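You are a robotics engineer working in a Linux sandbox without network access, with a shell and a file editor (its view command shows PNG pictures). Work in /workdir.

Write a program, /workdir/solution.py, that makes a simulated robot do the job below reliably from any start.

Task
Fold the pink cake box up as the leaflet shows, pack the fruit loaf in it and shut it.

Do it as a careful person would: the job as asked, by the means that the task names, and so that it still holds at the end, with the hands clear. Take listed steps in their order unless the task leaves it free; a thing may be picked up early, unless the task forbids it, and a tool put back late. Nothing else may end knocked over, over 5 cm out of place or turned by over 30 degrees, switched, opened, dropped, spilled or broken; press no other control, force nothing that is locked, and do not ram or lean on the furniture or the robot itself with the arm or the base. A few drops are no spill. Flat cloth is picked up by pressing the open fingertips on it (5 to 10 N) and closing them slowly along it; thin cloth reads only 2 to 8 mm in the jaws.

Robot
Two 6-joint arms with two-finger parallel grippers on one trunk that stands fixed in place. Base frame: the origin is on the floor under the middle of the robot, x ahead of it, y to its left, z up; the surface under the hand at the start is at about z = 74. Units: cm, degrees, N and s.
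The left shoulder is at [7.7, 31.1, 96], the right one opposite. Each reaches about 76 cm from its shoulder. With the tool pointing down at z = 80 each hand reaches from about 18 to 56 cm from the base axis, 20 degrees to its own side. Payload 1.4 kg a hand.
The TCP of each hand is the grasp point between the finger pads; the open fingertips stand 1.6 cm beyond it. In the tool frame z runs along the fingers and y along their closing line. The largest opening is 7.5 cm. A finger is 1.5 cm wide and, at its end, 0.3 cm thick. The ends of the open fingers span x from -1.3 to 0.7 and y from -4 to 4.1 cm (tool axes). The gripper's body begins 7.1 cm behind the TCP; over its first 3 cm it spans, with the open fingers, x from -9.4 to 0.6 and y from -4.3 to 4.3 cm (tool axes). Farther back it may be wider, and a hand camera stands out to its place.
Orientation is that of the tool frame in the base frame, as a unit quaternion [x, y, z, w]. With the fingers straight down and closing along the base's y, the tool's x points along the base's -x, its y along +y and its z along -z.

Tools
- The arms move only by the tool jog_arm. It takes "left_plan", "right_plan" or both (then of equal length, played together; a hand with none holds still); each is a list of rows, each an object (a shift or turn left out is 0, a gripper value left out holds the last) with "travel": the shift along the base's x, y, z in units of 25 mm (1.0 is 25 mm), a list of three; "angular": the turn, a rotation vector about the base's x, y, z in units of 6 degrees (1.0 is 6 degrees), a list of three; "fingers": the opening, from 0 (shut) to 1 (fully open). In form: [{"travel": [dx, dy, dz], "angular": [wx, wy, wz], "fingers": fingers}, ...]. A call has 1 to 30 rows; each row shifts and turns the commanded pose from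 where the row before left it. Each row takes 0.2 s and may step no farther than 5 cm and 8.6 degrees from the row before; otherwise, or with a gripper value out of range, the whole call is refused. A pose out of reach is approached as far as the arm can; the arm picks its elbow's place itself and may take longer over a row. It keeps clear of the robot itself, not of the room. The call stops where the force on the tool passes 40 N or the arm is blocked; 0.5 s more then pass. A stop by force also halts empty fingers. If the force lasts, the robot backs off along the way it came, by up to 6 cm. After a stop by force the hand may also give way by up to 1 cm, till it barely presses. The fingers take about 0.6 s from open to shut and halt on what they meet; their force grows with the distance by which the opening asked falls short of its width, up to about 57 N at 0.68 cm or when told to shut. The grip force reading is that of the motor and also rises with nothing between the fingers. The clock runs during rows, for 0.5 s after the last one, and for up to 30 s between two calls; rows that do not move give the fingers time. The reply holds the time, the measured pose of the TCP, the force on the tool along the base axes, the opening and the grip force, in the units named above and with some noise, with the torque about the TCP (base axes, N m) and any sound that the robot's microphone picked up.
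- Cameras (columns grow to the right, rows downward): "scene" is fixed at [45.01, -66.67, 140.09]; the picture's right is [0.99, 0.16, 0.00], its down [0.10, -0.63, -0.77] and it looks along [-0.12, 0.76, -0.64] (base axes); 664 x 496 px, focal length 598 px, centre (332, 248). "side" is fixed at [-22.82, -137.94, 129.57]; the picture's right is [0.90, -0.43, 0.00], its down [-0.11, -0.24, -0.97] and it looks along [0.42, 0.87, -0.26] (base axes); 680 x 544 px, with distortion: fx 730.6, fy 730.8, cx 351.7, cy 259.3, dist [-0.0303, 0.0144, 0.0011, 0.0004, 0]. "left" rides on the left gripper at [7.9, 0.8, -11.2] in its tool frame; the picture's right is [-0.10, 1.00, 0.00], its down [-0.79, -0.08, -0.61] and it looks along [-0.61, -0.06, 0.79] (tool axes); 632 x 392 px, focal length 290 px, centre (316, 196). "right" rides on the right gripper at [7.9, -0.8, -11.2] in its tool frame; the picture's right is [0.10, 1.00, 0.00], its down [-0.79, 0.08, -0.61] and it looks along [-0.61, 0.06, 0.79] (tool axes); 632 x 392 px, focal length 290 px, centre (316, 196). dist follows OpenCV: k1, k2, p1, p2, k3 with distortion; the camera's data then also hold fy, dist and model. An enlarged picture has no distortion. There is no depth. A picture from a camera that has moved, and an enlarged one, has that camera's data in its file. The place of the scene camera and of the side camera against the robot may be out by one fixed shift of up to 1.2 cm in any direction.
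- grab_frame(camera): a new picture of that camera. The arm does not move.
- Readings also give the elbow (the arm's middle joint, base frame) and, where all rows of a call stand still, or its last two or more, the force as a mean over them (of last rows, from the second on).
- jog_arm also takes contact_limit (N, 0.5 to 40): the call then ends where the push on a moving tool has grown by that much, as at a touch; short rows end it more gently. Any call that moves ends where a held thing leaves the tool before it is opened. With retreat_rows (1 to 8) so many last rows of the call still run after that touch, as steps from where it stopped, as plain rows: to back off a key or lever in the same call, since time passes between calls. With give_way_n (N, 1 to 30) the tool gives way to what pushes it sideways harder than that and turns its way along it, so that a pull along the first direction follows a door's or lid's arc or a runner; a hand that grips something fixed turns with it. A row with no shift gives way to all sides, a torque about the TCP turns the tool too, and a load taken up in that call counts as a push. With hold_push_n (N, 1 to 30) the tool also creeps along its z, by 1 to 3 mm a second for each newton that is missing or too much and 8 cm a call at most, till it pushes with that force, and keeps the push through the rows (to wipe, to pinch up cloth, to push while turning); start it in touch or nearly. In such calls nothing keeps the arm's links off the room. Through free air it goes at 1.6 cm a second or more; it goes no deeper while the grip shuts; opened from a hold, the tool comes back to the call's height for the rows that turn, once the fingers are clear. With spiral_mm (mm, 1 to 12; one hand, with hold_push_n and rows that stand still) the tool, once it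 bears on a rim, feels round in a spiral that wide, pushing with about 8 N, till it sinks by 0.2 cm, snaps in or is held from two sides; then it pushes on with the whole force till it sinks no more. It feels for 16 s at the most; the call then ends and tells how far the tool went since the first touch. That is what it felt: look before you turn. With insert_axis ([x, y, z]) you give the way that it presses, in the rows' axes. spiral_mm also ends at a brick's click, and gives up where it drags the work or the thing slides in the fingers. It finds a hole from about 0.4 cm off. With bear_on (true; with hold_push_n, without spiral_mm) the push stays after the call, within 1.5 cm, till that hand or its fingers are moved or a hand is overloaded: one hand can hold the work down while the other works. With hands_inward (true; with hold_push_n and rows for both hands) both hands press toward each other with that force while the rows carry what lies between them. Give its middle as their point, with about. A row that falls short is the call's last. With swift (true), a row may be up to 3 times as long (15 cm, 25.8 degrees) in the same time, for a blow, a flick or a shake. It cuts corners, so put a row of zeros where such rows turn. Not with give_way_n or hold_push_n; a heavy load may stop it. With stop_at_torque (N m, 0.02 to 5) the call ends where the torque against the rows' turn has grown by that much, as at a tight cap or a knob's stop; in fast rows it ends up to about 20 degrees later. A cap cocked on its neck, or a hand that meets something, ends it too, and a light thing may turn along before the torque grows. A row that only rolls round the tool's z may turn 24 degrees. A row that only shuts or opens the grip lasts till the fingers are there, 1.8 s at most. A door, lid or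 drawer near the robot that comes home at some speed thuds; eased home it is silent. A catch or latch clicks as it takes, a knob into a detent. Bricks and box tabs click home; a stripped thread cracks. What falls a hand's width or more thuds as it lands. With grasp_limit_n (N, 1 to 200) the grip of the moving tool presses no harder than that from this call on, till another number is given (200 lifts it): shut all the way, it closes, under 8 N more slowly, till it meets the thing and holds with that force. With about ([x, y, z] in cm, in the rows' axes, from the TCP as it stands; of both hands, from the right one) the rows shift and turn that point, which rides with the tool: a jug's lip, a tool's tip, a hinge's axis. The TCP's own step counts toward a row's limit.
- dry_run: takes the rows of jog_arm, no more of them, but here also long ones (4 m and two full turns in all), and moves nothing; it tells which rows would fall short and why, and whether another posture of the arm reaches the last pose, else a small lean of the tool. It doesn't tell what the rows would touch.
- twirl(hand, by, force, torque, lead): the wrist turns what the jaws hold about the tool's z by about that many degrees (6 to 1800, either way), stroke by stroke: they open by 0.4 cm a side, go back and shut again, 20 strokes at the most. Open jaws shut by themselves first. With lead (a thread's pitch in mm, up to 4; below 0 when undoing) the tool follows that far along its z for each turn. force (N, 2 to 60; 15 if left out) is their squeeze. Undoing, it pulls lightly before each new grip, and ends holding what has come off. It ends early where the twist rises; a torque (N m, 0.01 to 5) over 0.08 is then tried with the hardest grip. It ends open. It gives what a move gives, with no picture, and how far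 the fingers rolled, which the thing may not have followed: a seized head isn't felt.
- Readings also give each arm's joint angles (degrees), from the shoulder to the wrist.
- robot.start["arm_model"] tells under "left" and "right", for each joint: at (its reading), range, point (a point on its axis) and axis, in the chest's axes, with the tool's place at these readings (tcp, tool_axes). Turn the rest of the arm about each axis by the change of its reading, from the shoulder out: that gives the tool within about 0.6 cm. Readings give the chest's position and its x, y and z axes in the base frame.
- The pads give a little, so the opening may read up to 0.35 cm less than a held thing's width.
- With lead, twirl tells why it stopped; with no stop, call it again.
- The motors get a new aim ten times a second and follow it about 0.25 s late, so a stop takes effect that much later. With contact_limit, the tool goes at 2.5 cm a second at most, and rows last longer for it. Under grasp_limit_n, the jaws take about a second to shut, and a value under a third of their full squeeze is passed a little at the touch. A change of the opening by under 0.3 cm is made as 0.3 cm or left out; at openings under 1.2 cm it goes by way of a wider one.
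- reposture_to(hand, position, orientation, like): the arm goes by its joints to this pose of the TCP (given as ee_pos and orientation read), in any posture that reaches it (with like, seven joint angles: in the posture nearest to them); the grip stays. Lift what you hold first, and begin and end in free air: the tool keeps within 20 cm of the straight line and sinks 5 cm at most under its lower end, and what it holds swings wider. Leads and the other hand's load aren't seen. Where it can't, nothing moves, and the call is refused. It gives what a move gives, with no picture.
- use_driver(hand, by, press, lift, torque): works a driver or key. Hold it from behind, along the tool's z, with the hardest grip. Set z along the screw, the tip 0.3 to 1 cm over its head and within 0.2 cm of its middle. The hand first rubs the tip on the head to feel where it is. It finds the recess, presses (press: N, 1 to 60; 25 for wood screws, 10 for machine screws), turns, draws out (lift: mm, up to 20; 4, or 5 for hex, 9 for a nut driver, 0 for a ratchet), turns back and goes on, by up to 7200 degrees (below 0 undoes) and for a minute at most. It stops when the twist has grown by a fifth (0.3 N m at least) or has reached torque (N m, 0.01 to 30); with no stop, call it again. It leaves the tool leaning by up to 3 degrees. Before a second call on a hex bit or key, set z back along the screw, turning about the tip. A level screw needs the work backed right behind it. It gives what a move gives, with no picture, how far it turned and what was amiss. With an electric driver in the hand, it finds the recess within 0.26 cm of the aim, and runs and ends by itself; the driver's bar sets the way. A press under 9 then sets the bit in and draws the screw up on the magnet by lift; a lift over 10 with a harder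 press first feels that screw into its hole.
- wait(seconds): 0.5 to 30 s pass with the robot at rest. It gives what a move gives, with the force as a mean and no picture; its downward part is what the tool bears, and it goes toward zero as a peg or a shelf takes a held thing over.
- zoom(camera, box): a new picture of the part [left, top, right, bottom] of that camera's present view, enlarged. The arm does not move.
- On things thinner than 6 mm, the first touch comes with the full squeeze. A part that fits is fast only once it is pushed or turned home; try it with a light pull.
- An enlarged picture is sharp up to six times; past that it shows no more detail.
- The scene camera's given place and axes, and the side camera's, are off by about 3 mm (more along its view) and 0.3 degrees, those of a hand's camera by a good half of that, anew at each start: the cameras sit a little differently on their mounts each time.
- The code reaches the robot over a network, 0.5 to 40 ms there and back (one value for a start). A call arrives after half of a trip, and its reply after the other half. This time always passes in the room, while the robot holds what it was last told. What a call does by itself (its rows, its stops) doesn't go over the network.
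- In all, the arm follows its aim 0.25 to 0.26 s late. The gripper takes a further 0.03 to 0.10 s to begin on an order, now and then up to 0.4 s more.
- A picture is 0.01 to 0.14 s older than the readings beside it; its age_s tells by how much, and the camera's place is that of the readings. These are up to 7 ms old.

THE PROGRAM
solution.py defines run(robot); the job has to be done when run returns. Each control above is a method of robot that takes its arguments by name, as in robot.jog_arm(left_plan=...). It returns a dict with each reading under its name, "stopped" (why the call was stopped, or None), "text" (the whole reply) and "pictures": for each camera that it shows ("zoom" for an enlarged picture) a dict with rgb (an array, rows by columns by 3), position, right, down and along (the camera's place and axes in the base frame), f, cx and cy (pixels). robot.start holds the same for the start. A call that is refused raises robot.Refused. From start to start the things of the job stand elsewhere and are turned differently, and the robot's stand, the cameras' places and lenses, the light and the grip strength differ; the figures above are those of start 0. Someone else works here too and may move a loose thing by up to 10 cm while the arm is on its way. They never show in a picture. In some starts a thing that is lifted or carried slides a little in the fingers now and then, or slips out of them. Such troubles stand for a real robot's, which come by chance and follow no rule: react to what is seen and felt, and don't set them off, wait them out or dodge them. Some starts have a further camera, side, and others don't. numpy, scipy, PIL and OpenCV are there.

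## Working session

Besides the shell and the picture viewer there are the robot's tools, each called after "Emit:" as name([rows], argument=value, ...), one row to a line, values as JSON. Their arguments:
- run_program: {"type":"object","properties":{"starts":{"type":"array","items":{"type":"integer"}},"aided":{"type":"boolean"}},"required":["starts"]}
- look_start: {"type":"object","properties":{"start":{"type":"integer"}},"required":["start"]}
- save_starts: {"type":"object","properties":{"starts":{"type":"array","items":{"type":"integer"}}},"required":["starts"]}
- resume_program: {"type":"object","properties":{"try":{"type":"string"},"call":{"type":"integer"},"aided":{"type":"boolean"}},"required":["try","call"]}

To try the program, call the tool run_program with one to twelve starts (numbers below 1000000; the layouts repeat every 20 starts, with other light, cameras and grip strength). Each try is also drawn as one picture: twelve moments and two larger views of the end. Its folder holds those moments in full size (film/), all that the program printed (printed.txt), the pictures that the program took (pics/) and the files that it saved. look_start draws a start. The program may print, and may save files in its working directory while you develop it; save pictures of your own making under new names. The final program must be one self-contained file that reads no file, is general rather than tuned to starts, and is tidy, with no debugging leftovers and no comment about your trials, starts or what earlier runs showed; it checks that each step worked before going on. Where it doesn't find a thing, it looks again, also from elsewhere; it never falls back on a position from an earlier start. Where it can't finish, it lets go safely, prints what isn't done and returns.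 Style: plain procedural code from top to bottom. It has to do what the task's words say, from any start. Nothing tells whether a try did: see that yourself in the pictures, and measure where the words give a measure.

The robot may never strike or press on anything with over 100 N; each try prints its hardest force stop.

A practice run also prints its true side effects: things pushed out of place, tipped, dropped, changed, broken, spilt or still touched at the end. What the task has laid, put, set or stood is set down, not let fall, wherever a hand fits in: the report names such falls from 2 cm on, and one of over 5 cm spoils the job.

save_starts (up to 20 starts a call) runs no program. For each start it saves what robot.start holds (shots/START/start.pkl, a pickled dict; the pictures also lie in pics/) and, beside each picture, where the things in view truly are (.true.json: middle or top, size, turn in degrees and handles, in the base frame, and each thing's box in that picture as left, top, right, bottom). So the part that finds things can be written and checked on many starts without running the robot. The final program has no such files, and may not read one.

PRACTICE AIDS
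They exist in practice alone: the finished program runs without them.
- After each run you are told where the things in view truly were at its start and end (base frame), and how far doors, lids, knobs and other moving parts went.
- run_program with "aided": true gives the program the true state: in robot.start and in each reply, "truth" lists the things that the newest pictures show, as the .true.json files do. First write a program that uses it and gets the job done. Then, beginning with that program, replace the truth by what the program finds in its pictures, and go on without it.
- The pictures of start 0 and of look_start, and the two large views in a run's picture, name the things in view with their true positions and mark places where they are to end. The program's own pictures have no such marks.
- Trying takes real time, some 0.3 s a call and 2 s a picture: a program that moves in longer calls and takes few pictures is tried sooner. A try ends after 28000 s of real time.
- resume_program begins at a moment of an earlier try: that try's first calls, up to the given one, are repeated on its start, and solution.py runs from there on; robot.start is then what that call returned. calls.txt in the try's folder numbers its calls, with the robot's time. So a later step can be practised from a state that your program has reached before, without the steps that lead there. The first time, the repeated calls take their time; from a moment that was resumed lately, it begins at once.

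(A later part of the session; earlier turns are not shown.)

```bash
cd /workdir && cat src/model.py src/see.py src/est.py
```

```text
import cv2

TABLE = 74.0
CARD = 0.28


def sym(half):
    return half + [(-x, y) for x, y in half[::-1]]


def make_panels():
    """Panels of the flat blank in its own frame (x to its right side, y to the lid, z from mid-card):
    parent, a point on the crease, the crease's axis, outline."""
    P = {'base': (None, None, None, sym([(7.65, -5.15), (7.65, 5.15)])),
         'front': ('base', (0, -5.15), (-1, 0), sym([(7.8, -10.45), (7.8, -5.15)])),
         'top': ('front', (0, -10.45), (-1, 0), sym([(7.4, -11.13), (7.4, -10.45)])),
         'inner': ('top', (0, -11.13), (-1, 0),
                   sym([(2.35, -16.25), (2.55, -16.55), (5.75, -16.55), (5.95, -16.25), (7.1, -16.25), (7.35, -11.13)])),
         'back': ('base', (0, 5.15), (1, 0), sym([(7.68, 5.15), (7.68, 10.46)])),
         'lid': ('back', (0, 10.46), (1, 0), sym([(7.25, 10.46), (7.25, 19.8)])),
         'flap': ('lid', (0, 19.8), (1, 0), sym([(6.7, 19.8), (5.6, 24.3)]))}
    wing = [(7.25, 11.15), (8.2, 11.3), (9.1, 11.9), (10.0, 12.85), (10.9, 14.25), (11.8, 16.15), (11.8, 17.4), (7.25, 19.1)]
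    for s, n in ((1, 'R'), (-1, 'L')):
        P['side' + n] = ('base', (7.65 * s, 0), (0, -s), [(s * x, y) for x, y in
                         [(7.65, -4.85), (12.97, -4.85), (12.97, 4.85), (7.65, 4.85)]])
        P['wing' + n] = ('lid', (7.22 * s, 0), (0, -s), [(s * x, y) for x, y in wing])
        for t, m in ((-1, 'fear'), (1, 'bear')):
            P[m + n] = ('side' + n, (0, 4.82 * t), (t, 0), [(s * x, t * y) for x, y in
                        [(7.98, 4.85), (12.8, 4.85), (12.8, 8.85), (11.85, 10.83), (7.98, 10.83)]])
    out = {}
    for name, (parent, point, axis, poly) in P.items():
        poly = np.array(poly, float)
        if cv2.contourArea(poly.astype(np.float32), True) < 0:
            poly = poly[::-1]
        out[name] = {'parent': parent, 'poly': poly,
                     'point': parent and np.r_[point, 0.0], 'axis': parent and np.r_[axis, 0.0]}
    return out


PANELS = make_panels()
CREASES = [n for n in PANELS if n != 'base']
SLOTS = [np.array([(a, -4.75), (a, -4.3), (b, -4.3), (b, -4.75)]) for a, b in ((2.38, 6.03), (-6.03, -2.38))]


def box_frame(x, y, yaw):
    return pose(turn([0, 0, 1], yaw), [x, y, TABLE + CARD / 2])


def panel_frames(B, angles):
    F = {'base': B}
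    for n in CREASES:
        p = PANELS[n]
        F[n] = F[p['parent']] @ hinge(p['point'], p['axis'], angles.get(n, 0.0))
    return F


def apply(T, P):
    return np.asarray(P, float) @ T[:3, :3].T + T[:3, 3]


def camera_pose(pic):
    U, _, Vt = np.linalg.svd(np.array([pic['right'], pic['down'], pic['along']]).T)
    return pose(U @ Vt, pic['position'])


def project(pic, C, P):
    Q = (np.asarray(P, float) - C[:3, 3]) @ C[:3, :3]
    z = np.maximum(Q[..., 2], 0.5)
    return np.stack([pic['cx'] + pic['f'] * Q[..., 0] / z, pic['cy'] + pic['f'] * Q[..., 1] / z], -1) - 0.5


def outline_samples(step=0.45):
    """Points along the panels' outlines: (panel, place, outward normal, is it a cut edge)."""
    out = {}
    for name, p in PANELS.items():
        rows = []
        for poly in [p['poly']] + (SLOTS if name == 'base' else []):
            for a, b in zip(poly, np.roll(poly, -1, 0)):
                L = np.linalg.norm(b - a)
                n = np.array([b[1] - a[1], a[0] - b[0]]) / L
                k = int(L / step)
                for t in (np.arange(k) + 0.5) / max(k, 1):
                    x = a + t * (b - a)
                    probe = tuple(x + 0.12 * n)
                    joined = poly is p['poly'] and any(
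                        (o == p['parent'] or PANELS[o]['parent'] == name) and
                        cv2.pointPolygonTest(PANELS[o]['poly'].astype(np.float32), probe, False) > 0 for o in PANELS)
                    rows.append([*x, *n, not joined])
        out[name] = np.array(rows)
    return out


SAMPLES = outline_samples()
def make_view(pic, C=None):
    """A picture with its colour maps: 'pink' is red minus green after white balance."""
    rgb = pic['rgb'].astype(np.float32)
    soft = cv2.GaussianBlur(rgb, (0, 0), 1.2) + 4
    a, b = np.log(soft[..., 0] / soft[..., 1]), np.log(soft[..., 2] / soft[..., 1])
    grey = (soft[..., 1] > 60) & (a < 0.17)
    a0, b0 = (np.median(a[grey]), np.median(b[grey])) if grey.mean() > 0.03 else (0.05, -0.03)
    a, b = a - a0, b - b0
    pink = cv2.GaussianBlur(rgb[..., 0] * np.float32(np.exp(-a0)) - rgb[..., 1], (0, 0), 0.8)
    mask = (a > 0.15) & (b > -0.02) & (pink > 14)
    return {'pic': pic, 'C': camera_pose(pic) if C is None else C, 'pink': pink, 'mask': mask,
            'grey': cv2.GaussianBlur(rgb.mean(2), (0, 0), 0.8), 'crust': (a > 0.35) & (b < -0.2),
            'dark': soft.max(2) < 75, 'hidden': np.zeros(mask.shape, bool)}


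def inside(poly, Q, margin):
    """Which points lie in a (nearly convex) outline, by at least the margin."""
    hull = cv2.convexHull(poly.astype(np.float32))[:, 0]
    e = np.roll(hull, -1, 0) - hull
    n = np.c_[e[:, 1], -e[:, 0]] / np.linalg.norm(e, axis=1)[:, None]
    return (Q @ n.T - (hull * n).sum(1)).max(-1) < -margin


def covered(F, eye, X, own, margin=-0.1):
    """Which points are hidden from the eye by another panel."""
    out = np.zeros(len(X), bool)
    for name, T in F.items():
        if name == own:
            continue
        e = (eye - T[:3, 3]) @ T[:3, :3]
        Q = (X - T[:3, 3]) @ T[:3, :3]
        far = Q[:, 2] * np.sign(e[2]) < 0
        if far.any():
            t = e[2] / (e[2] - Q[far, 2])
            out[far] |= inside(PANELS[name]['poly'], e[:2] + t[:, None] * (Q[far, :2] - e[:2]), margin)
    return out


def visible_outline(view, F):
    """Outline points that the view should show: panel index, place on the panel, pixel, outward normal in the picture."""
    eye, (h, w) = view['C'][:3, 3], view['mask'].shape
    rows = []
    for k, (name, S) in enumerate(SAMPLES.items()):
        T = F[name]
        e = (eye - T[:3, 3]) @ T[:3, :3]
        L = np.c_[S[:, :2], np.full(len(S), np.sign(e[2]) * CARD / 2)]
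        X = apply(T, L)
        keep = (S[:, 4] > 0) & (np.abs(e[2]) > 0.15 * np.linalg.norm(e - L, axis=1)) & ((X - eye) @ view['C'][:3, 2] > 3)
        keep[keep] = ~covered(F, eye, X[keep], name)
        L, X, N = L[keep], X[keep], np.c_[S[keep, 2:4], np.zeros(keep.sum())] @ T[:3, :3].T
        u = project(view['pic'], view['C'], X)
        t = project(view['pic'], view['C'], X + 0.05 * np.cross(T[:3, 2], N)) - u
        n = np.c_[t[:, 1], -t[:, 0]] / np.linalg.norm(t, axis=1)[:, None]
        n *= np.sign(((project(view['pic'], view['C'], X + 0.05 * N) - u) * n).sum(1))[:, None]
        rows.append(np.c_[np.full(len(L), k), L, u, n])
    R = np.vstack(rows)
    R = R[(R[:, 4] > 3) & (R[:, 4] < w - 4) & (R[:, 5] > 3) & (R[:, 5] < h - 4)]
    return R[~view['hidden'][R[:, 5].astype(int), R[:, 4].astype(int)]]


def profiles(image, u, n, offsets, border=cv2.BORDER_REPLICATE):
    P = (u[:, None] + offsets[None, :, None] * n[:, None]).astype(np.float32)
    return cv2.remap(image, P[..., 0], P[..., 1], cv2.INTER_LINEAR, borderMode=border)


def match_outline(view, F, reach):
    """For each outline point the nearest place along its normal where the pink ends."""
    R = visible_outline(view, F)
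    if not len(R):
        return R, np.zeros((0, 2)), np.zeros(0, bool)
    u, n = R[:, 4:6], R[:, 6:8]
    t = np.c_[-n[:, 1], n[:, 0]]
    d = np.arange(-reach - 3.0, reach + 3.01, 0.5)
    P = sum(profiles(view['pink'], u + s * t, n, d) for s in (-1.5, 0, 1.5)) / 3
    M = profiles(view['mask'].astype(np.float32), u, n, d)
    H = profiles(view['hidden'].astype(np.float32), u, n, d)
    drop = P[:, 3:-9] - P[:, 9:-3]
    edge = np.where((M[:, :-12] > 0.5) & (H[:, 6:-6] < 0.5) & (drop > 0.3 * P[:, 3:-9]) & (drop > 8), drop, 0)
    peak = np.zeros_like(edge)
    peak[:, 1:-1] = np.where((drop[:, 1:-1] >= drop[:, :-2]) & (drop[:, 1:-1] > drop[:, 2:]), edge[:, 1:-1], 0)
    d = d[6:-6]
    j = np.argmax(np.minimum(peak, 25) / (1 + (2 * d / reach) ** 2), 1).clip(1, len(d) - 2)
    i = np.arange(len(R))
    l, c, r = drop[i, j - 1], drop[i, j], drop[i, j + 1]
    shift = d[j] + 0.25 * ((l - r) / np.minimum(l - 2 * c + r, -1e-3)).clip(-1, 1)
    return R, u + shift[:, None] * n, peak[i, j] > 0


def descends(name, root):
    return name is not None and (name == root or descends(PANELS[name]['parent'], root))


MOVED_BY = {n: np.array([descends(m, n) for m in PANELS]) for n in CREASES}


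def render(view, F, shrink=1):
    h, w = view['mask'].shape
    out = np.zeros((h // shrink, w // shrink), np.uint8)
    for name, T in F.items():
        poly = PANELS[name]['poly']
        u = (project(view['pic'], view['C'], apply(T, np.c_[poly, np.zeros(len(poly))])) + 0.5) / shrink - 0.5
        cv2.fillPoly(out, [np.round(u.clip(-1e4, 1e4) * 8).astype(np.int32)], 1, shift=3)
    return out


# ---------------------------------------------------------------- one estimate of box, creases, arm errors and cameras

S = {}
ANGLE_AT = {n: 3 + i for i, n in enumerate(CREASES)}
ERROR_AT = {'left': slice(17, 38), 'right': slice(38, 59)}
CAMERA_AT = {'left': slice(59, 65), 'right': slice(65, 71), 'scene': slice(71, 77), 'side': slice(77, 83)}
TIP_CORNERS = np.array([[0.62, -3.91, 1.55], [0.62, 3.91, 1.55]])


def start_estimate():
    arm = [1.5, 1.5, 1.5, 2.5, 2.5, 2.0] + [0.8] * 3 + [0.7] * 3 + [0.5] * 3 + [0.4] * 6
    sigma = [30, 30, 180] + [0.2] * 14 + arm * 2 + ([0.13] * 3 + [0.2] * 3) * 2 + ([0.8] * 3 + [0.35] * 3) * 2
    S['x'] = np.zeros(len(sigma))
    S['P'] = np.diag(np.square(sigma))


def loosen(box=(0, 0), **creases):
    """Lets the estimate allow for what a push may have done: the box by (cm, degrees), creases by degrees."""
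    d = np.zeros(len(S['x']))
    d[:3] = box[0], box[0], box[1]
    for name, s in creases.items():
        d[ANGLE_AT[name]] = s
    S['P'] = S['P'] + np.diag(d ** 2)


def expect(spread, **creases):
    """Sets the creases to the angles that they should have now."""
    for name, a in creases.items():
        i = ANGLE_AT[name]
        S['x'][i] = a
        S['P'][i, :] = S['P'][:, i] = 0
        S['P'][i, i] = spread ** 2


def box(x=None):
    return box_frame(*(S['x'] if x is None else x)[:3])


def frames(x=None):
    x = S['x'] if x is None else x
    return panel_frames(box(x), dict(zip(CREASES, x[3:17])))


def angle(name):
    return S['x'][ANGLE_AT[name]]


def error_basis(hand, q):
    """How the arm's unknown joint offsets, sag and mounting shift and turn the tool from where it is read."""
    _, J, _ = forward(S['arm'][hand], q, True)
    return np.hstack([J, (J * J[2] * 1.9)[:, 1:4], np.eye(6), J * (q - [35, 30, 95, 50, 90, 0]) / 57])


def nudged(T, e):
    return pose(Rot.from_rotvec(e[3:], degrees=True).as_matrix() @ T[:3, :3], T[:3, 3] + e[:3])


def tool(hand):
    """Where the hand truly is."""
    r = S['reading']
    return nudged(read_pose(r, hand), error_basis(hand, read_joints(r, hand)) @ S['x'][ERROR_AT[hand]])


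def place_camera(view, x):
    """Sets the view's camera pose from the estimate; returns its pivot and how the estimate moves it."""
    name, C = view['name'], camera_pose(view['pic'])
    D = np.zeros((6, len(x)))
    if name in HANDS:
        M = view['read']
        D[:, ERROR_AT[name]] = view['basis']
        D[:3, CAMERA_AT[name]][:, :3] = D[3:, CAMERA_AT[name]][:, 3:] = M[:3, :3]
    else:
        M = C
        D[:, CAMERA_AT[name]] = np.eye(6)
    T = nudged(M, D @ x + view['jitter'])
    view['C'] = T @ np.linalg.inv(M) @ C
    return T[:3, 3], D


def view_of(name, pic):
    view = make_view(pic)
    view.update(name=name, jitter=np.zeros(6))
    if name in HANDS:
        view.update(read=read_pose(S['reading'], name), basis=error_basis(name, read_joints(S['reading'], name)))
    solid = cv2.morphologyEx((view['dark'] & ~view['mask']).astype(np.uint8), cv2.MORPH_OPEN, np.ones((11, 11), np.uint8))
    view['hidden'] = cv2.dilate(solid, np.ones((9, 9), np.uint8)) > 0
    place_camera(view, S['x'])
    return view


def observe(H, residual, noise):
    K = S['P'] @ H.T @ np.linalg.inv(H @ S['P'] @ H.T + noise ** 2 * np.eye(len(H)))
    S['x'] = S['x'] + K @ residual
    S['P'] = S['P'] - K @ H @ S['P']


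def calibrate_mount(hand, pic):
    """Finds how the camera sits on the hand from where it shows the two open fingertips."""
    K = np.linalg.inv(read_pose(S['reading'], hand)) @ camera_pose(pic)
    g = cv2.GaussianBlur(pic['rgb'].astype(np.float32).max(2), (0, 0), 0.6)
    for corner, nominal in zip(TIP_CORNERS, project(pic, K, TIP_CORNERS)):
        x0, y0 = int(nominal[0]) - 14, int(nominal[1]) - 12
        sub = cv2.resize(g[y0:y0 + 34, x0:x0 + 28], None, fx=4, fy=4, interpolation=cv2.INTER_CUBIC)
        low, high = np.percentile(sub[-24:], 15), np.median(sub[:24])
        count, label, stats, _ = cv2.connectedComponentsWithStats((sub < (low + high) / 2).astype(np.uint8))
        if high - low < 35 or count < 2:
            continue
        ys, xs = np.nonzero(label == 1 + np.argmax(stats[1:, 4]))
        top = np.sort(ys)[min(6, len(ys) - 1)]
        seen = np.array([x0 + (xs[ys <= top + 12].mean() + 0.5) / 4 - 0.5, y0 + (top + 0.5) / 4 - 0.5])
        if np.linalg.norm(seen - nominal) < 10:
            H = np.zeros((2, len(S['x'])))
            H[:, CAMERA_AT[hand]] = np.array([(project(pic, nudged(np.eye(4), 0.01 * e) @ K, corner) - nominal) / 0.01
                                              for e in np.eye(6)]).T
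            observe(H, seen - nominal - H @ S['x'], 0.6)


def fit(views, x, reaches):
    """Fits the estimate, from x on, to the outlines in the views. Returns it with its covariance."""
    n = len(x)
    x = x.copy()
    jitter = np.concatenate([np.repeat((0.05, 0.12) if v['name'] in HANDS else (0.01, 0.01), 3) for v in views])
    prior = np.diag(np.r_[np.zeros(n), jitter ** -2.0])
    prior[:n, :n] = np.linalg.inv(S['P'])
    for v in views:
        v['jitter'] = np.zeros(6)
        place_camera(v, x)
    for reach in reaches:
        found = [match_outline(v, frames(x), reach) for v in views]
        for _ in range(3):
            F = frames(x)
            stack = np.array(list(F.values()))
            A, g = prior.copy(), prior @ np.concatenate([S['x'] - x] + [-v['jitter'] for v in views])
            for k, (v, (R, target, ok)) in enumerate(zip(views, found)):
                pivot, D = place_camera(v, x)
                R, target, C = R[ok], target[ok], v['C']
                part, normal = R[:, 0].astype(int), R[:, 6:8]
                X = np.einsum('nij,nj->ni', stack[part, :3, :3], R[:, 1:4]) + stack[part, :3, 3]
                Q = (X - C[:3, 3]) @ C[:3, :3]
                G = v['pic']['f'] / Q[:, 2:] * np.c_[normal, -(normal * Q[:, :2]).sum(1) / Q[:, 2]] @ C[:3, :3].T
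                miss = ((target - project(v['pic'], C, X)) * normal).sum(1)
                J = np.zeros((len(R), len(A)))
                J[:, n + 6 * k:n + 6 * k + 6] = twist = -np.c_[G, np.radians(np.cross(X - pivot, G))]
                J[:, :n] = twist @ D
                J[:, :3] = np.c_[G[:, :2], np.radians(np.cross(X - F['base'][:3, 3], G)[:, 2])]
                for name, i in ANGLE_AT.items():
                    T, p = F[name], PANELS[name]
                    J[:, i] = MOVED_BY[name][part] * np.radians(np.cross(X - apply(T, p['point']), G) @ (T[:3, :3] @ p['axis']))
                noise = np.hypot(0.05 * v['pic']['f'] / Q[:, 2], 0.6) + 0.4 * (reach - 3)
                w = 0.25 / (np.hypot(0.05 * v['pic']['f'] / Q[:, 2], 0.6) * noise) / (1 + (miss / noise / 1.5) ** 2) ** 2
                A += J.T @ (w[:, None] * J)
                g += J.T @ (w * miss)
            step = np.linalg.solve(A, g)
            x += step[:n]
            for v, s in zip(views, step[n:].reshape(-1, 6)):
                v['jitter'] += s
                place_camera(v, x)
    return x, np.linalg.inv(A)[:n, :n]


def grab(name, around=None, radius=17):
    """A view from a hand camera, or from a fixed camera enlarged around a point."""
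    robot = S['robot']
    if name in HANDS or around is None:
        return view_of(name, robot.grab_frame(camera=name)['pictures'][name])
    pic = robot.start['pictures'][name]
    C = camera_pose(pic)
    u, v = project(pic, C, around)
    rows, cols = pic['rgb'].shape[:2]
    h = min(radius * pic['f'] / np.linalg.norm(around - C[:3, 3]), rows / 2)
    w = h * cols / rows
    u, v = np.clip(u, w, cols - w), np.clip(v, h, rows - h)
    return view_of(name, robot.zoom(camera=name, box=[float(a) for a in (u - w, v - h, u + w, v + h)])['pictures']['zoom'])


def look(*names, reaches=(12, 8, 5, 3, 3), radius=17):
    views = [grab(n, box()[:3, 3], radius) for n in names]
    S['x'], S['P'] = fit(views, S['x'], reaches)
    return views
```

```bash
cd /workdir && cat src/kin.py src/move.py src/dev.py src/exp2.py tools/dbg.py mk.sh show.sh
```

```text
import numpy as np
from scipy.spatial.transform import Rotation as Rot

HANDS = ('left', 'right')
JOINTS = [0, 1, 3, 4, 5, 6]


def pose(R=None, p=None):
    T = np.eye(4)
    if R is not None:
        T[:3, :3] = R
    if p is not None:
        T[:3, 3] = p
    return T


def turn(axis, deg):
    a = np.asarray(axis, float)
    a = a / np.linalg.norm(a)
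    K = np.array([[0, -a[2], a[1]], [a[2], 0, -a[0]], [-a[1], a[0], 0]])
    t = np.radians(deg)
    return np.eye(3) + np.sin(t) * K + (1 - np.cos(t)) * K @ K


def hinge(point, axis, deg):
    R = turn(axis, deg)
    return pose(R, np.asarray(point) - R @ np.asarray(point, float))


def rotvec(R):
    return Rot.from_matrix(R).as_rotvec(degrees=True)


def read_pose(r, hand):
    return pose(Rot.from_quat(r[hand + '_orientation']).as_matrix(), r[hand + '_ee_pos'])


def read_joints(r, hand):
    return np.array(r[hand + '_joint angles'], float)[JOINTS]


def load_arm(start, hand):
    m = start['arm_model'][hand]
    C = np.array(start['chest axes'], float).T
    o = np.array(start['chest position'], float)
    U, _, Vt = np.linalg.svd(C @ np.array(m['tool_axes'], float).T)
    axes = np.array(m['axis'], float)[JOINTS] @ C.T
    return {'at': np.array(m['at'])[JOINTS], 'range': np.array(m['range'])[JOINTS],
            'point': np.array(m['point'])[JOINTS] @ C.T + o,
            'axis': axes / np.linalg.norm(axes, axis=1)[:, None],
            'tool': pose(U @ Vt, C @ np.array(m['tcp']) + o)}


def forward(arm, q, jac=False):
    T = np.eye(4)
    pts, axs = [], []
    for p, a, d in zip(arm['point'], arm['axis'], q - arm['at']):
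        pts.append(T[:3, :3] @ p + T[:3, 3])
        axs.append(T[:3, :3] @ a)
        T = T @ hinge(p, a, d)
    T = T @ arm['tool']
    if not jac:
        return T
    axs = np.array(axs)
    return T, np.vstack([np.radians(np.cross(axs, T[:3, 3] - np.array(pts))).T, axs.T]), np.array(pts)


def inverse(arm, T, q):
    q = np.array(q, float)
    for _ in range(40):
        F, J, _ = forward(arm, q, True)
        e = np.r_[T[:3, 3] - F[:3, 3], rotvec(T[:3, :3] @ F[:3, :3].T)]
        if np.abs(e).max() < 1e-3:
            break
        step = np.linalg.solve(J.T @ J + 1e-4 * np.eye(6), J.T @ e)
        q += step * min(1, 20 / np.abs(step).max())
    return q, np.abs(e).max()


# ---------------------------------------------------------------- moving the arms

TIP = np.array([0.0, 0.0, 1.6])
STIFFNESS = np.array([80.0, 80, 80, 10, 10, 10])


class Failed(Exception):
    """A step can't be done."""


def start_motion(robot):
    r = robot.start
    S.update(robot=robot, reading=r, arm={h: load_arm(r, h) for h in HANDS}, width={h: r[h + '_width'] for h in HANDS},
             lag={h: np.array([[0.45, 1.6, 1.1, 1.1, 0.45, 0.6], [-0.45, -1.9, -1.3, -1.3, -0.45, -0.6]]) for h in HANDS},
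             command={}, goal={}, aim={}, way={}, run={}, push={}, strain={})
    for h in HANDS:
        take_over(h)


def joints(hand):
    return inverse(S['arm'][hand], read_pose(S['reading'], hand), read_joints(S['reading'], hand))[0]


def take_over(hand):
    """Starts the hand's command afresh from where it stands."""
    S['command'][hand], S['goal'][hand] = joints(hand), joints(hand)
    S['aim'][hand], S['way'][hand], S['run'][hand] = tool(hand), np.zeros(6), np.zeros(6)
    S['push'][hand], S['strain'][hand] = np.zeros(3), np.zeros(6)


def strain(hand, q, force, ref):
    """By how many degrees the soft joints must be led for a point of the hand to push with a force."""
    T, J, _ = forward(S['arm'][hand], q, True)
    torque = np.degrees(J[:3]).T @ force + J[3:].T @ np.cross(T[:3, :3] @ ref, force)
    return np.degrees(torque / 100 / STIFFNESS)


def solve(hand, T, q):
    """The joint readings at which the hand truly has this pose, or None."""
    arm = S['arm'][hand]
    for _ in range(3):
        last = q
        q, miss = inverse(arm, nudged(T, -error_basis(hand, q) @ S['x'][ERROR_AT[hand]]), q)
        if np.abs(q - last).max() < 1:
            break
    room = np.minimum(q - arm['range'][:, 0], arm['range'][:, 1] - q)
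    return q if miss < 0.01 and (room > [3, 3, 8, 3, 3, 3]).all() else None


def between(A, B, t):
    return pose(Rot.from_rotvec(t * rotvec(B[:3, :3] @ A[:3, :3].T), degrees=True).as_matrix() @ A[:3, :3],
                A[:3, 3] + t * (B[:3, 3] - A[:3, 3]))


def send(commands, widths, slips=0, **options):
    """Plays joint commands ({hand: list}) and finger openings ({hand: list}) as rows."""
    rows = {h: [] for h in commands}
    last = {h: forward(S['arm'][h], S['command'][h]) for h in commands}
    for i in range(len(next(iter(commands.values())))):
        steps = {}
        for h in commands:
            T = forward(S['arm'][h], commands[h][i])
            steps[h], last[h] = (T[:3, 3] - last[h][:3, 3], rotvec(T[:3, :3] @ last[h][:3, :3].T)), T
        n = int(max(max(np.linalg.norm(d) / 4.8, np.linalg.norm(w) / 8.4) for d, w in steps.values())) + 1
        for h, (d, w) in steps.items():
            row = {'travel': (d / n / 2.5).tolist(), 'angular': (w / n / 6).tolist()}
            if h in widths:
                row['fingers'] = float(np.clip(widths[h][i] / 7.5, 0, 1))
            rows[h] += [row] * n
    for at in range(0, len(next(iter(rows.values()))), 30):
        r = S['reading'] = S['robot'].jog_arm(**{h + '_plan': rows[h][at:at + 30] for h in rows}, **options)
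        trouble = r['stopped'] or next((k + ': ' + str(r[k]) for k in r if 'out of reach' in k), None)
        if trouble and 'left the tool' in trouble and slips:
            S['command'].update({h: joints(h) for h in commands})
            return send({h: c[-1:] * 2 for h, c in commands.items()}, {h: w[-1:] * 2 for h, w in widths.items()}, slips - 1, **options)
        if trouble:
            for h in commands:
                take_over(h)
            raise Failed(trouble)
    for h in commands:
        S['command'][h] = commands[h][-1]
        S['width'][h] = widths[h][-1] if h in widths else S['width'][h]


def follow(goals, widths=None, strains=None, free=False, rest=1, **options):
    """Leads the arms through joint goals, each command ahead of its goal by the joint's friction."""
    commands, widths = {}, {h: list(w) + [w[-1]] * rest for h, w in (widths or {}).items()}
    for h, path in goals.items():
        commands[h], c = [], S['command'][h]
        for q, lead in zip(path, strains[h] if strains else np.zeros((len(path), 6))):
            d = q - S['goal'][h]
            give = d + 0.05 * (lead - S['strain'][h])
            way = np.where(np.abs(give) > 0.01, np.sign(give), S['way'][h])
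            c = np.where(way == S['way'][h], c + d - S['strain'][h], q + np.where(way > 0, *S['lag'][h])) + lead
            S['strain'][h] = lead
            S['run'][h] = np.where(way == S['way'][h], S['run'][h], 0) + np.abs(d)
            S['goal'][h], S['way'][h] = q, way
            commands[h].append(c)
        commands[h] += [c] * rest
    send(commands, widths, **options)
    for h in goals if free else ():
        lead = S['command'][h] - joints(h)
        for j in np.nonzero(S['run'][h] > 1.5)[0]:
            lag = S['lag'][h][int(S['way'][h][j] < 0)]
            lag[j] += 0.4 * np.clip(lead[j] - lag[j], -1, 1)


def move(paths, speed=12.0, width=None, push=None, ref=TIP, **options):
    """Moves the hands together along straight lines through true poses ({hand: pose or list})."""
    paths = {h: [S['aim'][h]] + (p if isinstance(p, list) else [p]) for h, p in paths.items()}
    goals, widths = {h: [] for h in paths}, {h: [] for h in width or {}}
    opening = {h: [S['width'][h]] + list(np.broadcast_to(w, len(paths[h]) - 1)) for h, w in (width or {}).items()}
    forces = {h: np.vstack([S['push'][h], np.broadcast_to((push or {}).get(h, np.zeros(3)), (len(p) - 1, 3))])
              for h, p in paths.items()}
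    strains = {h: [] for h in paths}
    for k in range(len(next(iter(paths.values()))) - 1):
        far = max(max(np.linalg.norm(p[k + 1][:3, 3] - p[k][:3, 3]) / (0.2 * speed), np.linalg.norm(forces[h][k + 1] - forces[h][k]) / 4,
                      np.linalg.norm(rotvec(p[k + 1][:3, :3] @ p[k][:3, :3].T)) / min(7.0, 1.2 * speed)) for h, p in paths.items())
        n = max(1, int(far + 0.999))
        for h, p in paths.items():
            for t in np.arange(1, n + 1) / n:
                q = solve(h, between(p[k], p[k + 1], t), goals[h][-1] if goals[h] else S['goal'][h])
                if q is None:
                    raise Failed('the %s hand does not reach %s' % (h, p[k + 1][:3, 3].round(1)))
                goals[h].append(q)
                strains[h].append(strain(h, q, forces[h][k] + t * (forces[h][k + 1] - forces[h][k]), ref))
                if h in widths:
                    widths[h].append(opening[h][k] + t * (opening[h][k + 1] - opening[h][k]))
    for h, p in paths.items():
        S['aim'][h], S['push'][h] = p[-1], forces[h][-1]
    follow(goals, widths, strains, **options)


def settle(*hands, within=0.1):
    """Corrects free hands till they are where they are meant to be."""
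    for _ in range(3):
        commands = {}
        for h in hands:
            T, A = tool(h), S['aim'][h]
            if np.linalg.norm(apply(T, TIP) - apply(A, TIP)) > within or np.linalg.norm(rotvec(T[:3, :3] @ A[:3, :3].T)) > 1.2:
                q = solve(h, A, S['goal'][h])
                if q is None:
                    continue
                miss = q - joints(h)
                way = np.where(np.abs(miss) > 0.08, np.sign(miss), S['way'][h])
                c = np.where(way == S['way'][h], S['command'][h] + miss, q + np.where(way > 0, *S['lag'][h]))
                S['goal'][h], S['way'][h], S['run'][h] = q, way, np.zeros(6)
                commands[h] = [c] * 2
        if not commands:
            return
        send(commands, {})


def grip(rest=3, **widths):
    options = {k: widths.pop(k) for k in list(widths) if k not in HANDS}
    send({h: [S['command'][h]] * rest for h in widths}, {h: [w] * rest for h, w in widths.items()}, **options)


def posture(hand, T):
    """Joint readings for a pose, whatever the arm's present posture."""
    foot = S['arm'][hand]['point'][0]
    swing = np.degrees(np.arctan2(T[1, 3] - foot[1], T[0, 3] - foot[0]))
    for roll in (0, -80, 80):
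        q = solve(hand, T, np.array([swing, 30, 90, 50, 90, roll]))
        if q is not None:
            return q
    return None


def travel(targets, height=8.0, width=None, speed=18.0):
    """Takes free hands up, over at a height above the table, and down to poses."""
    def lifted(T):
        return raised(T, max(0.0, TABLE + height - apply(T, TIP)[2]))
    move({h: lifted(S['aim'][h]) for h in targets}, speed, free=True)
    ends = {h: posture(h, lifted(T)) for h, T in targets.items()}
    for h, q in ends.items():
        if q is None:
            raise Failed('the %s hand does not reach %s' % (h, lifted(targets[h])[:3, 3].round(1)))
    n = int(max(np.abs((q - S['goal'][h]) / [4, 4, 5, 6, 6, 7]).max() for h, q in ends.items())) + 1
    follow({h: np.linspace(S['goal'][h], q, n + 1)[1:] for h, q in ends.items()},
           {h: np.linspace(S['width'][h], w, n + 1)[1:] for h, w in (width or {}).items()}, free=True)
    S['aim'].update({h: lifted(T) for h, T in targets.items()})
    if any(not np.allclose(S['aim'][h], T) for h, T in targets.items()):
        move(targets, min(speed, 10), free=True)


def wait(seconds):
    S['reading'] = S['robot'].wait(seconds=seconds)


def hand_at(point, facing, lean=0.0, toward=0.0, ref=TIP, frame=None):
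    """The tool pose, in the box's frame, with its point ref at the given point (z from the table), its camera side
    turned to the azimuth facing, and its body leaning by lean degrees to the azimuth toward."""
    R = turn([-np.sin(np.radians(toward)), np.cos(np.radians(toward)), 0], lean) @ turn([0, 0, 1], facing) @ np.diag([1.0, -1, -1])
    return (box() if frame is None else frame) @ pose(R, np.asarray(point, float) - [0, 0, CARD / 2] - R @ ref)


def raised(T, dz):
    return pose(p=[0, 0, dz]) @ T


def tip(hand, ref=TIP):
    """Where a point of the hand is, in the box's frame with z from the table."""
    return apply(np.linalg.inv(box()) @ tool(hand), ref) + [0, 0, CARD / 2]


# ---- dev helpers
import pickle, time
np.set_printoptions(precision=2, suppress=True, linewidth=200)
NAMES={'front wall':'front','wall top':'top','inner wall':'inner','back wall':'back','lid':'lid','lid flap':'flap','right side':'sideR','left side':'sideL','right lid wing':'wingR','left lid wing':'wingL','right front ear':'fearR','left front ear':'fearL','right back ear':'bearR','left back ear':'bearL'}
def true_angles(r=None):
    r=r or S['reading']
    return {NAMES[t['name'][14:]]:t['now'] for t in r.get('truth',[]) if t['name'][14:] in NAMES}
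def true_box(r=None):
    r=r or S['reading']
    for t in r.get('truth',[]):
        if t['name']=='pink cake box': return t
def say(tag,*hands):
    r=S['reading']; b=true_box()
    s='%s t%.0f '%(tag,r['clock'])+' '.join('%s %.0f'%(k,v) for k,v in sorted(true_angles().items()) if abs(v)>0.7)
    if b: s+=' | box %s %s tilt %s'%(b['centre'],b['yaw'],b['tilt'])
    for h in hands:
        A=S['aim'][h];T=tool(h)
        s+=' | %s tip %s off %s rot %.1f F %s w %.2f'%(h[0],tip(h),(apply(T,TIP)-apply(A,TIP))@box()[:3,:3],np.linalg.norm(rotvec(T[:3,:3]@A[:3,:3].T)),np.array(r[h+'_force'])@box()[:3,:3],r[h+'_width'])
    print(s)
SN=[0]
def snap(tag,*names,radius=15):
    for n in names:
        v=grab(n,box()[:3,3]+[0,0,3],radius); keep(tag+'_'+n,v)
def keep(tag,v,overlay=False):
    SN[0]+=1
    im=draw(v,box(),dict(zip(CREASES,S['x'][3:17])),1) if overlay else v['pic']['rgb']
    cv2.imwrite('s%02d_%s.jpg'%(SN[0],tag),im[:,:,::-1])
def dump(name='state.pkl'):
    pickle.dump({k:v for k,v in S.items() if k!='robot'},open(name,'wb'))
def begin(robot):
    start_estimate(); start_motion(robot)
    for h in HANDS: calibrate_mount(h,robot.start['pictures'][h])
    B=truth_box(robot.start['truth']); S['x'][:3]=B[0,3],B[1,3],np.degrees(np.arctan2(B[1,0],B[0,0]))
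    S['P'][:3,:3]=np.diag([0.05,0.05,0.1])**2
    vs=[view_of(h,robot.start['pictures'][h]) for h in HANDS]
    S['x'],S['P']=fit(vs,S['x'],(40,30,20,12,8,5,3,3))
    for h in HANDS: S['aim'][h]=tool(h)
LOG=[]
class Counted:
    def __init__(s,robot,n=0): s._r=robot; s.n=n; s.start=robot.start; s.Refused=robot.Refused
    def __getattr__(s,k):
        f=getattr(s._r,k)
        def g(**kw):
            s.n+=1
            r=f(**kw)
            for l in r['text'].split('\n'):
                if k in('jog_arm','wait') and not l.startswith(('left_','right_','clock','chest','left joints','right joints','truth','[','{',' ')): print('  NOTE',s.n,l[:160])
            return r
        return g
_send=send
def send(commands,widths,*a,**o):
    if a: print('  slip stop')
    q0={h:joints(h) for h in commands}; c0=dict(S['command'])
    _send(commands,widths,*a,**o)
    for h in commands: LOG.append(dict(h=h,q0=q0[h],c0=c0[h],cmds=np.array(commands[h]),goal=S['goal'][h].copy(),way=S['way'][h].copy(),run=S['run'][h].copy(),q=joints(h),F=S['reading'][h+'_force'],M=S['reading'][h+'_torque'],tag=S.get('tag')))
def checkpoint(name):
    S['calls']=S['robot'].n; S['start']=S['robot'].start
    dump('cp_%s.pkl'%name); print('CHECKPOINT',name,'call',S['calls'])
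def restore(robot,path):
    S.update(pickle.load(open(path,'rb'))); robot.n=S['calls']; robot.start=S['start']; S['robot']=robot
def run(robot):
    import contextlib
    with open('log.txt','w') as f, contextlib.redirect_stdout(f):
        try: main(Counted(robot))
        except Exception:
            import traceback; print(traceback.format_exc()[-900:])
    pickle.dump(LOG,open('moves.pkl','wb'))
MOCK=False
def sync(tag,force=True):
    b=true_box(); t=true_angles()
    s='  est %s: box %s'%(tag,S['x'][:3]-[b['centre'][0],b['centre'][1],b['yaw']] if b else None)
    sd=np.sqrt(np.diag(S['P']))
    s+=' '+' '.join('%s %.0f/%.0f'%(k,angle(k),v) for k,v in sorted(t.items()) if abs(angle(k)-v)>2.5)
    print(s)
    if force: expect(2,**{k:v for k,v in t.items() if abs(angle(k)-v)>4})
def slide_held(hand, stops, dz=0.0):
    hold = np.linalg.inv(box()) @ S['aim'][hand]
    stops = np.vstack([S['x'][:3], stops])
    move({hand: [box_frame(*p) @ hold for a, b in zip(stops, stops[1:]) for p in np.linspace(a, b, 5)[1:]]}, 8, free=True)
    settle(hand)
    S['x'][:3] = stops[-1]
    loosen((0.4, 2))

def hold_front(z=3.9):
    at = lambda z: hand_at([-2.6, -4.8, z], 180)
    travel({'right': at(7.5)}, 7.5, width={'right': 3})
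    look('right'); sync('hold')
    move({'right': [at(7.5), at(z)]}, 6, free=True)
    grip(4, right=0)
    say('held', 'right')

def ear_path(s, last):
    out=[]
    for a in np.linspace(-25, last, 10):
        d, n = np.array([-sin(a), cos(a)]), np.array([cos(a), sin(a)])
        p = np.array([7.65, 4.82]) + np.interp(a,[0,150],[4.3,3.2]) * d + [1.5, 0.5] * n
        out.append((hand_at([s * p[0], p[1], 3.8], 180, 52, 100), box()[:3, :2] @ (-n * [s, 1]) * 3.5 * (a > 0)))
    return [o[0] for o in out], [o[1] for o in out]

def main(robot):
    if MOCK:
        expect(1,sideR=89,sideL=89,fearR=90,fearL=90,front=90,top=90,inner=90); travel({'left':over(36,15,12),'right':over(36,-15,12)})
    else:
        restore(robot,'/workdir/runs/044_start17/cp_rolled.pkl'); robot.n=180; S['reading']=robot._r.start
        for h in HANDS: take_over(h)
        expect(1,sideR=89,sideL=89,fearR=90,fearL=90,front=90,top=88,inner=91); loosen((0.5,1))
    hold_front()
    slide_held('right',[(42,-4,-3)])
    look('left'); sync('slid')
    checkpoint('held')
    for s,last,holds in ((-1,178,(0.5,)),(1,125,(0.5,10,30,120))):
        path,push=ear_path(s,last)
        travel({'left':path[0]},7.5,width={'left':0})
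        say('start','left')
        for i,t in enumerate(holds):
            k=0 if i==0 else 3
            move({'left':path[k:]},6,push={'left':push[k:]})
            say('over','left')
            for _ in range(int(np.ceil(t/30))): wait(min(t,30))
            say('held %s'%t,'left')
            move({'left':path[:1:-1]},8)
            say('back','left')
            wait(5); say('later')
    snap('end','side','left')
def draw(view,B,angles,scale=1.5):
    im=cv2.resize(view['pic']['rgb'],None,fx=scale,fy=scale,interpolation=cv2.INTER_CUBIC)
    hid=cv2.resize(view['hidden'].astype(np.uint8),im.shape[1::-1])>0
    im[hid,2]=np.minimum(im[hid,2].astype(int)+50,255)
    R,t,ok=match_outline(view,panel_frames(B,angles),3)
    for r,o in zip(R,ok):
        cv2.circle(im,tuple(np.round(((r[4:6]+0.5)*scale-0.5)*4).astype(int)),5,(0,255,0) if o else (0,80,255),-1,cv2.LINE_AA,2)
    return im
def truth_box(things):
    T={t['name']:t for t in things}
    b=T['pink cake box']; a=np.radians(b['yaw'])
    K={'back wall':(0,7.81),'front wall':(0,-7.81),'inner wall':(0,-13.77),'lid':(0,15.12),'lid flap':(0,21.95),'left side':(-10.31,0),'right side':(10.31,0),'left back ear':(-10.3,7.76),'right back ear':(10.3,7.76),'left front ear':(-10.3,-7.76),'right front ear':(10.3,-7.76),'left lid wing':(-9,15.35),'right lid wing':(9,15.35),'wall top':(0,-10.8)}
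    P=[(0,0)];Q=[b['centre'][:2]]
    for k,v in K.items():
        if 'pink cake box '+k in T: P.append(v);Q.append(T['pink cake box '+k]['centre'][:2])
    P=np.array(P)@[1,1j];Q=np.array(Q)@[1,1j]
    a=np.angle(((Q-Q.mean())*np.conj(P-P.mean())).sum()); c=Q.mean()-np.exp(1j*a)*P.mean()
    return box_frame(c.real,c.imag,np.degrees(a))
#!/bin/bash
cd /workdir; cat src/kin.py src/model.py src/see.py src/est.py src/move.py src/dev.py tools/dbg.py "$@" > solution.py; python3 -m py_compile solution.py
#!/bin/bash
# show.sh [cols] [scale] [glob]
cd /workdir; d=$(ls -d runs/* | tail -1); echo $d; cat $d/log.txt | cut -c1-${W:-220}; ls $d/${3:-s*}.jpg >/dev/null 2>&1 && python3 tools/mont.py v/a.png ${1:-4} ${2:-0.7} $d/${3:-s*}.jpg
```

```bash
cd /workdir && cat tools/m.py tools/mock.py tools/opt.py tools/base.py tools/gap.py; cat /tmp/a.py
```

```text
exec(open('/workdir/tools/base.py').read())
import os
exec(open('/workdir/src/task.py').read()); exec(open('/workdir/tools/mock.py').read()); exec(open('/workdir/src/exp2.py').read())
M['draw']=os.environ.get('D','').split(',')
mock_start(*[float(a) for a in sys.argv[1:4]] or (37,0,-90))
main(None)
# offline kinematic stand-in: exec after tools/base.py and task files
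from scipy.spatial import ConvexHull
def boxpts(x,y,z): return np.array([(a,b,c) for a in x for b in y for c in z],float)
def hand_parts(h,w):
    P={}
    for s in (1,-1):
        lev=lambda z,x0,t: boxpts([x0,0.6],[s*w/2,s*(w/2+t)],[z])
        P['f%+d'%s]=np.vstack([lev(1.6,-0.85,0.3),lev(-2.4,-5.6,1.5)])
        P['u%+d'%s]=np.vstack([lev(-2.4,-5.6,1.5),lev(-3.7,-9.4,2.0),lev(-6.3,-9.4,2.3)])
    P['rail']=boxpts([-9.4,0.8],[-4.4,4.4],[-8.6,-6.3])
    a=np.arange(8)*np.pi/4
    P['cyl']=np.array([(-4.4+3.1*np.cos(t),3.1*np.sin(t),z) for t in a for z in (-8.6,-17)])
    P['plug']=boxpts([-9.6,-6],[-1.5,1.5],[-12,-8.6])
    y=0.8 if h=='left' else -0.8
    P['boom']=boxpts([-1.5,8],[min(0,y)-0.5,max(0,y)+0.5],[-13,-12]); P['cam']=boxpts([7.2,10.4],[y-1.3,y+1.3],[-14,-10.7])
    return P
def solid(V,step=0.7):
    H=ConvexHull(V); E={tuple(sorted((s[i],s[j]))) for s in H.simplices for i,j in((0,1),(1,2),(0,2))}
    pts=np.vstack([np.linspace(V[i],V[j],int(np.linalg.norm(V[i]-V[j])/step)+2) for i,j in E])
    return np.unique(H.equations.round(5),axis=0),pts
_c={}
def hand_solids(h,w):
    k=(h,round(w*2)/2)
    if k not in _c: _c[k]={n:solid(V) for n,V in hand_parts(*k).items()}
    return _c[k]
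PS={n:solid(np.array([(x,y,z) for x,y in p['poly'] for z in (-.14,.14)]),0.5) for n,p in PANELS.items()}
def gap(A,TA,B,TB):
    T=np.linalg.inv(TB)@TA; P=apply(T,A[1]); d=(P@B[0][:,:3].T+B[0][:,3]).max(1).min()
    if d>4: return d
    P=apply(np.linalg.inv(T),B[1]); return min(d,(P@A[0][:,:3].T+A[0][:,3]).max(1).min())
def caps(h,q):
    T,_,p=forward(S['arm'][h],q,True); wr=apply(T,[-4.4,0,-17])
    return {'upper':(p[1],p[2],4.0),'fore':(p[2],p[3],4.0),'wrist':(p[3],p[4],3.8),'neck':(p[4],wr,3.5)}
M={'tag':'','rep':{},'t':0,'frames':[],'every':2}
def note(k,v,what):
    r=M['rep'].setdefault(M['tag'],{})
    if k not in r or v<r[k][0]: r[k]=(v,what)
def check(q,w,c=''):
    T={h:forward(S['arm'][h],q[h]) for h in HANDS}; H={h:hand_solids(h,w[h]) for h in HANDS}
    W={h:np.vstack([apply(T[h],s[1]) for s in H[h].values()]) for h in HANDS}
    C={h:{n:(np.linspace(a,b,12),r) for n,(a,b,r) in caps(h,q[h]).items()} for h in HANDS}
    if np.linalg.norm(T['left'][:3,3]-T['right'][:3,3])<34:
        note(c+'hands',*min((gap(a,T['left'],b,T['right']),m+'/'+n) for m,a in H['left'].items() for n,b in H['right'].items()))
    for h,o in (HANDS,HANDS[::-1]):
        for n,(P,r) in C[h].items():
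            note(c+'arms',np.linalg.norm(P[:,None]-W[o][None,::3],axis=2).min()-r,h[0]+n+'/hand')
            for m,(Q,r2) in C[o].items(): note(c+'arms',np.linalg.norm(P[:,None]-Q[None],axis=2).min()-r-r2,h[0]+n+'/'+m)
        A=np.vstack([W[h]]+[P-[r,0,0] for n,(P,r) in C[h].items() if n in('wrist','neck')])
        note(c+'ped',np.maximum(A[:,0]-16,np.maximum(A[:,2]-88,82-A[:,2])).min(),h[0])
        if not c: note('table',*min((apply(T[h],s[1])[:,2].min()-74,h[0]+n) for n,s in H[h].items() if n[0]!='f'))
def mock_follow(goals,widths=None,strains=None,free=False,rest=1,**o):
    n=len(next(iter(goals.values()))); widths=widths or {}
    for i in range(n):
        for h in goals:
            q=S['goal'][h]=np.array(goals[h][i]); c=q+(strains[h][i] if strains else 0); rg=S['arm'][h]['range']
            room=np.minimum(c-rg[:,0],rg[:,1]-c); note('limit',room.min(),h[0]+'j%d'%(room.argmin()+1))
            if h in widths: S['width'][h]=widths[h][i]
            S['command'][h]=c
        if i%M['every']==0 or i==n-1:
            check(S['goal'],S['width'])
            if any(np.abs(S['command'][h]-S['goal'][h]).max()>1 for h in HANDS): check(S['command'],S['width'],'C')
    M['t']+=0.2*(n+rest)+0.5
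    for h in goals: set_reading(h)
def set_reading(h):
    T=forward(S['arm'][h],S['goal'][h]); r=S['reading']
    r[h+'_ee_pos']=T[:3,3]; r[h+'_orientation']=Rot.from_matrix(T[:3,:3]).as_quat(); r[h+'_width']=S['width'][h]
    j=np.zeros(7); j[JOINTS]=S['goal'][h]; r[h+'_joint angles']=j
def touching(margin=0.3):
    out=[]
    for h in HANDS:
        T=forward(S['arm'][h],S['goal'][h])
        for n,F in frames().items():
            d,m=min((gap(a,T,PS[n],F),m) for m,a in hand_solids(h,S['width'][h]).items())
            if d<margin: out.append('%s%s/%s %.1f'%(h[0],m,n,d))
    return out
def picture(name,views=((25,-60),(10,0),(89,-90)),size=420,span=44):
    ims=[]
    for el,az in views:
        e=turn([0,0,1],az)@turn([0,1,0],-el); R=box()[:3,:3]@e; c=box()[:3,3]+[0,0,8]
        pr=lambda P:np.int32(np.c_[(P-c)@R[:,1],-(P-c)@R[:,2]]*size/span+size/2)
        im=np.full((size,size,3),255,np.uint8); items=[]
        for n,F in frames().items():
            P=apply(F,np.c_[PANELS[n]['poly'],np.zeros(len(PANELS[n]['poly']))]); items.append((P,(200,170,255)))
        for h,col in zip(HANDS,((200,140,100),(110,180,110))):
            T=forward(S['arm'][h],S['goal'][h]); items+=[(apply(T,V),col) for V in hand_parts(h,S['width'][h]).values()]
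            for a,b,r in caps(h,S['goal'][h]).values(): cv2.line(im,*map(tuple,pr(np.array([a,b]))),(225,225,225),int(2*r*size/span))
        for P,col in sorted(items,key=lambda i:(i[0]@R[:,0]).mean()):
            u=cv2.convexHull(pr(P)); o=im.copy(); cv2.fillPoly(o,[u],col); im=cv2.addWeighted(o,.7,im,.3,0); cv2.polylines(im,[u],True,(40,40,40))
        ims.append(im)
    im=np.hstack(ims); cv2.putText(im,name,(5,15),0,.5,(0,0,0)); M['frames'].append(im); cv2.imwrite('/workdir/v/m.png',np.vstack(M['frames']))
def mock_start(x,y,yaw,n=17):
    st=pickle.load(open('/workdir/shots/%d/start.pkl'%n,'rb'))
    class R: start=st
    start_estimate(); start_motion(R); S['reading']=dict(st); S['x'][:3]=x,y,yaw
def mock_grip(rest=3,**w):
    for h in HANDS:
        if h in w: S['width'][h]=w[h]; set_reading(h)
def mock_say(tag,*a,**k):
    r=M['rep'].pop(M['tag'],{})
    lim={'Chands':4,'Carms':5,'Cped':2.5,'hands':3.5,'arms':5,'ped':3,'table':1,'limit':6}
    print('%-12s t%.0f'%(tag,M['t']),' '.join('%s %.1f %s;'%(k,*v) for k,v in r.items() if v[0]<lim[k]),'|',', '.join(touching()))
    if tag in M.get('draw',()): picture(tag)
follow=mock_follow; grip=mock_grip; say=mock_say
def wait(s): M['t']+=s
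def settle(*a,**k): pass
def look(*a,**k): return []
def snap(*a,**k): pass
def checkpoint(*a): pass
def sync(*a,**k): pass
MOCK=True
def keep(*a,**k): pass
exec(open('/workdir/tools/base.py').read())
exec(open('/workdir/src/task.py').read()); exec(open('/workdir/tools/mock.py').read())
def holder_score(h,T,force,work,skip=('base',),w=0):
    """work: list of (q_true,q_cmd,width,angles) of the other hand"""
    q=posture(h,T)
    if q is None: return -9,'reach'
    c=q+strain(h,q,force,TIP); rg=S['arm'][h]['range']; o=other(h)
    out=[((np.minimum(c-rg[:,0],rg[:,1]-c)-[0,0,6,0,0,0]).min()/2.5,'limit')]
    up=posture(h,raised(T,8))
    if up is None: return -8,'reach up'
    out.append((up[2]/12,'elbow'))
    M['tag']='o'; M['rep'].pop('o',None)
    for qt,qc,wo,ang in work:
        check({h:q,o:qt},{h:w,o:wo}); check({h:c,o:qc},{h:w,o:wo},'C')
        for n,F in panel_frames(box(),ang).items():
            if n not in skip: out.append((3*min(gap(a,T,PS[n],F) for m,a in hand_solids(h,w).items()),n))
    out+=[(v[0],k+v[1]) for k,v in M['rep']['o'].items() if k!='table']
    return min(out)
def search(f,x0,sd,n=150,seed=0):
    rng=np.random.default_rng(seed); x=np.array(x0,float); b=f(x); sd=np.array(sd,float)
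    for i in range(n):
        y=x+sd*rng.normal(size=len(x))*(1-0.8*i/n); v=f(y)
        if v[0]>b[0]: x,b=y,v
    return x,b
def work(h,T,w,ang,force=np.zeros(3),ref=TIP):
    q=posture(h,T); return (q,q+strain(h,q,np.array(force,float),ref),w,ang)
def st(h,T,w=0,F=(0,0,0),ref=TIP,skip=()):
    q=posture(h,T)
    return None if q is None else (q,q+strain(h,q,np.array(F,float),ref),w,T,skip)
def score(states,verbose=False):
    """states: list of (left st, right st, angles); margin over limits"""
    out=[]; M['tag']='o'; M['rep'].pop('o',None); miss=sum((l is None)+(r is None) for l,r,_ in states)
    if miss: return -10-miss,'reach '+str([i for i,(l,r,_) in enumerate(states) if l is None or r is None])
    for l,r,ang in states:
        check({'left':l[0],'right':r[0]},{'left':l[2],'right':r[2]})
        if np.abs(l[0]-l[1]).max()+np.abs(r[0]-r[1]).max()>0.5: check({'left':l[1],'right':r[1]},{'left':l[2],'right':r[2]},'C')
        for h,s in zip(HANDS,(l,r)):
            rg=S['arm'][h]['range']; room=np.minimum(s[1]-rg[:,0],rg[:,1]-s[1])-[0,0,8,0,0,0]
            out.append(((room.min()-6)/4,h[0]+'j%d'%(room.argmin()+1)))
            if ang is not None:
                for n,F in panel_frames(box(),ang).items():
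                    if n not in s[4]: out.append((min(gap(a,s[3],PS[n],F) for m,a in hand_solids(h,s[2]).items())*2-0.6,h[0]+n))
    lim={'Chands':3.5,'Carms':5,'Cped':2.5,'hands':3.5,'arms':5,'ped':3,'table':1}
    out+=[(v[0]-lim[k],k+' '+v[1]) for k,v in M['rep']['o'].items()]
    if verbose:
        d={}
        for v,k in sorted(out): d.setdefault(k,round(float(v),1))
        print(list(d.items())[:7])
    return min(out)
TRAY=dict(sideR=89,sideL=89,fearR=90,fearL=90,front=90,top=90,inner=90)
WALL=('front','top','inner','fearL','fearR','base')
import sys,pickle,json,glob,time
for f in ('src/kin.py','src/model.py','src/see.py','src/est.py','src/move.py','src/dev.py','tools/dbg.py'): exec(open('/workdir/'+f).read())
sys.path.insert(0,'/workdir/tools');from mont import mont
exec(open('/workdir/tools/base.py').read())
exec(open('/workdir/tools/mock.py').read())
mock_start(37.4,1.9,-100)
L=pickle.load(open(sys.argv[1]+'/moves.pkl','rb'))
c=dict(S['command'])
for i,l in enumerate(L):
    c[l['h']]=l['cmds'][-1]
    M['tag']=i; check(c,{'left':float(sys.argv[2]),'right':float(sys.argv[3])})
    r=M['rep'][i]
    if r.get('hands',[9])[0]<4 or r['arms'][0]<4: print(i,l['h'],r.get('hands'),r['arms'],(forward(S['arm'][l['h']],c[l['h']])[:3,3]-forward(S['arm'][l['h']],l['q'])[:3,3]))
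exec(open('/workdir/tools/opt.py').read())
mock_start(40,-4,0)
def wing_pose(s,ang,pitch,r=3.3,y=16.3):
    F=panel_frames(box(),ang)['wingR' if s>0 else 'wingL']
    G=F@pose(np.array([[s,0,0],[0,0,-s],[0,1,0]],float).T,[7.22*s,y,0])
    return hand_at([r,0,CARD/2],180,pitch,0,frame=G)
def states(x,s,A):
    S['x'][:3]=x[:3]
    r=st('right',hand_at([-2.6,-4.8,3.9],180),0.9,skip=WALL)
    out=[]; e='wingR' if s>0 else 'wingL'
    for a in A:
        ang=dict(TRAY,bearL=90,bearR=90,back=x[3],lid=5); ang[e]=a
        out.append((st('left',wing_pose(s,ang,x[4]),0.2,skip=(e,'flap')),r,ang))
    return out
s=int(sys.argv[1])
for b in (55,70):
  for yaw in (0,15,30,45):
    for xy in ((38,-4),(42,-2)):
        x=(*xy,yaw,b,10)
        A=[a for a in range(0,175,10) if states(x,s,[a])[0][0] is not None]
        print(s,x,(A[0],A[-1],len(A)) if A else None,score(states(x,s,[max(A[0],20),60,90,120,min(A[-1],160)])) if A else '')
```

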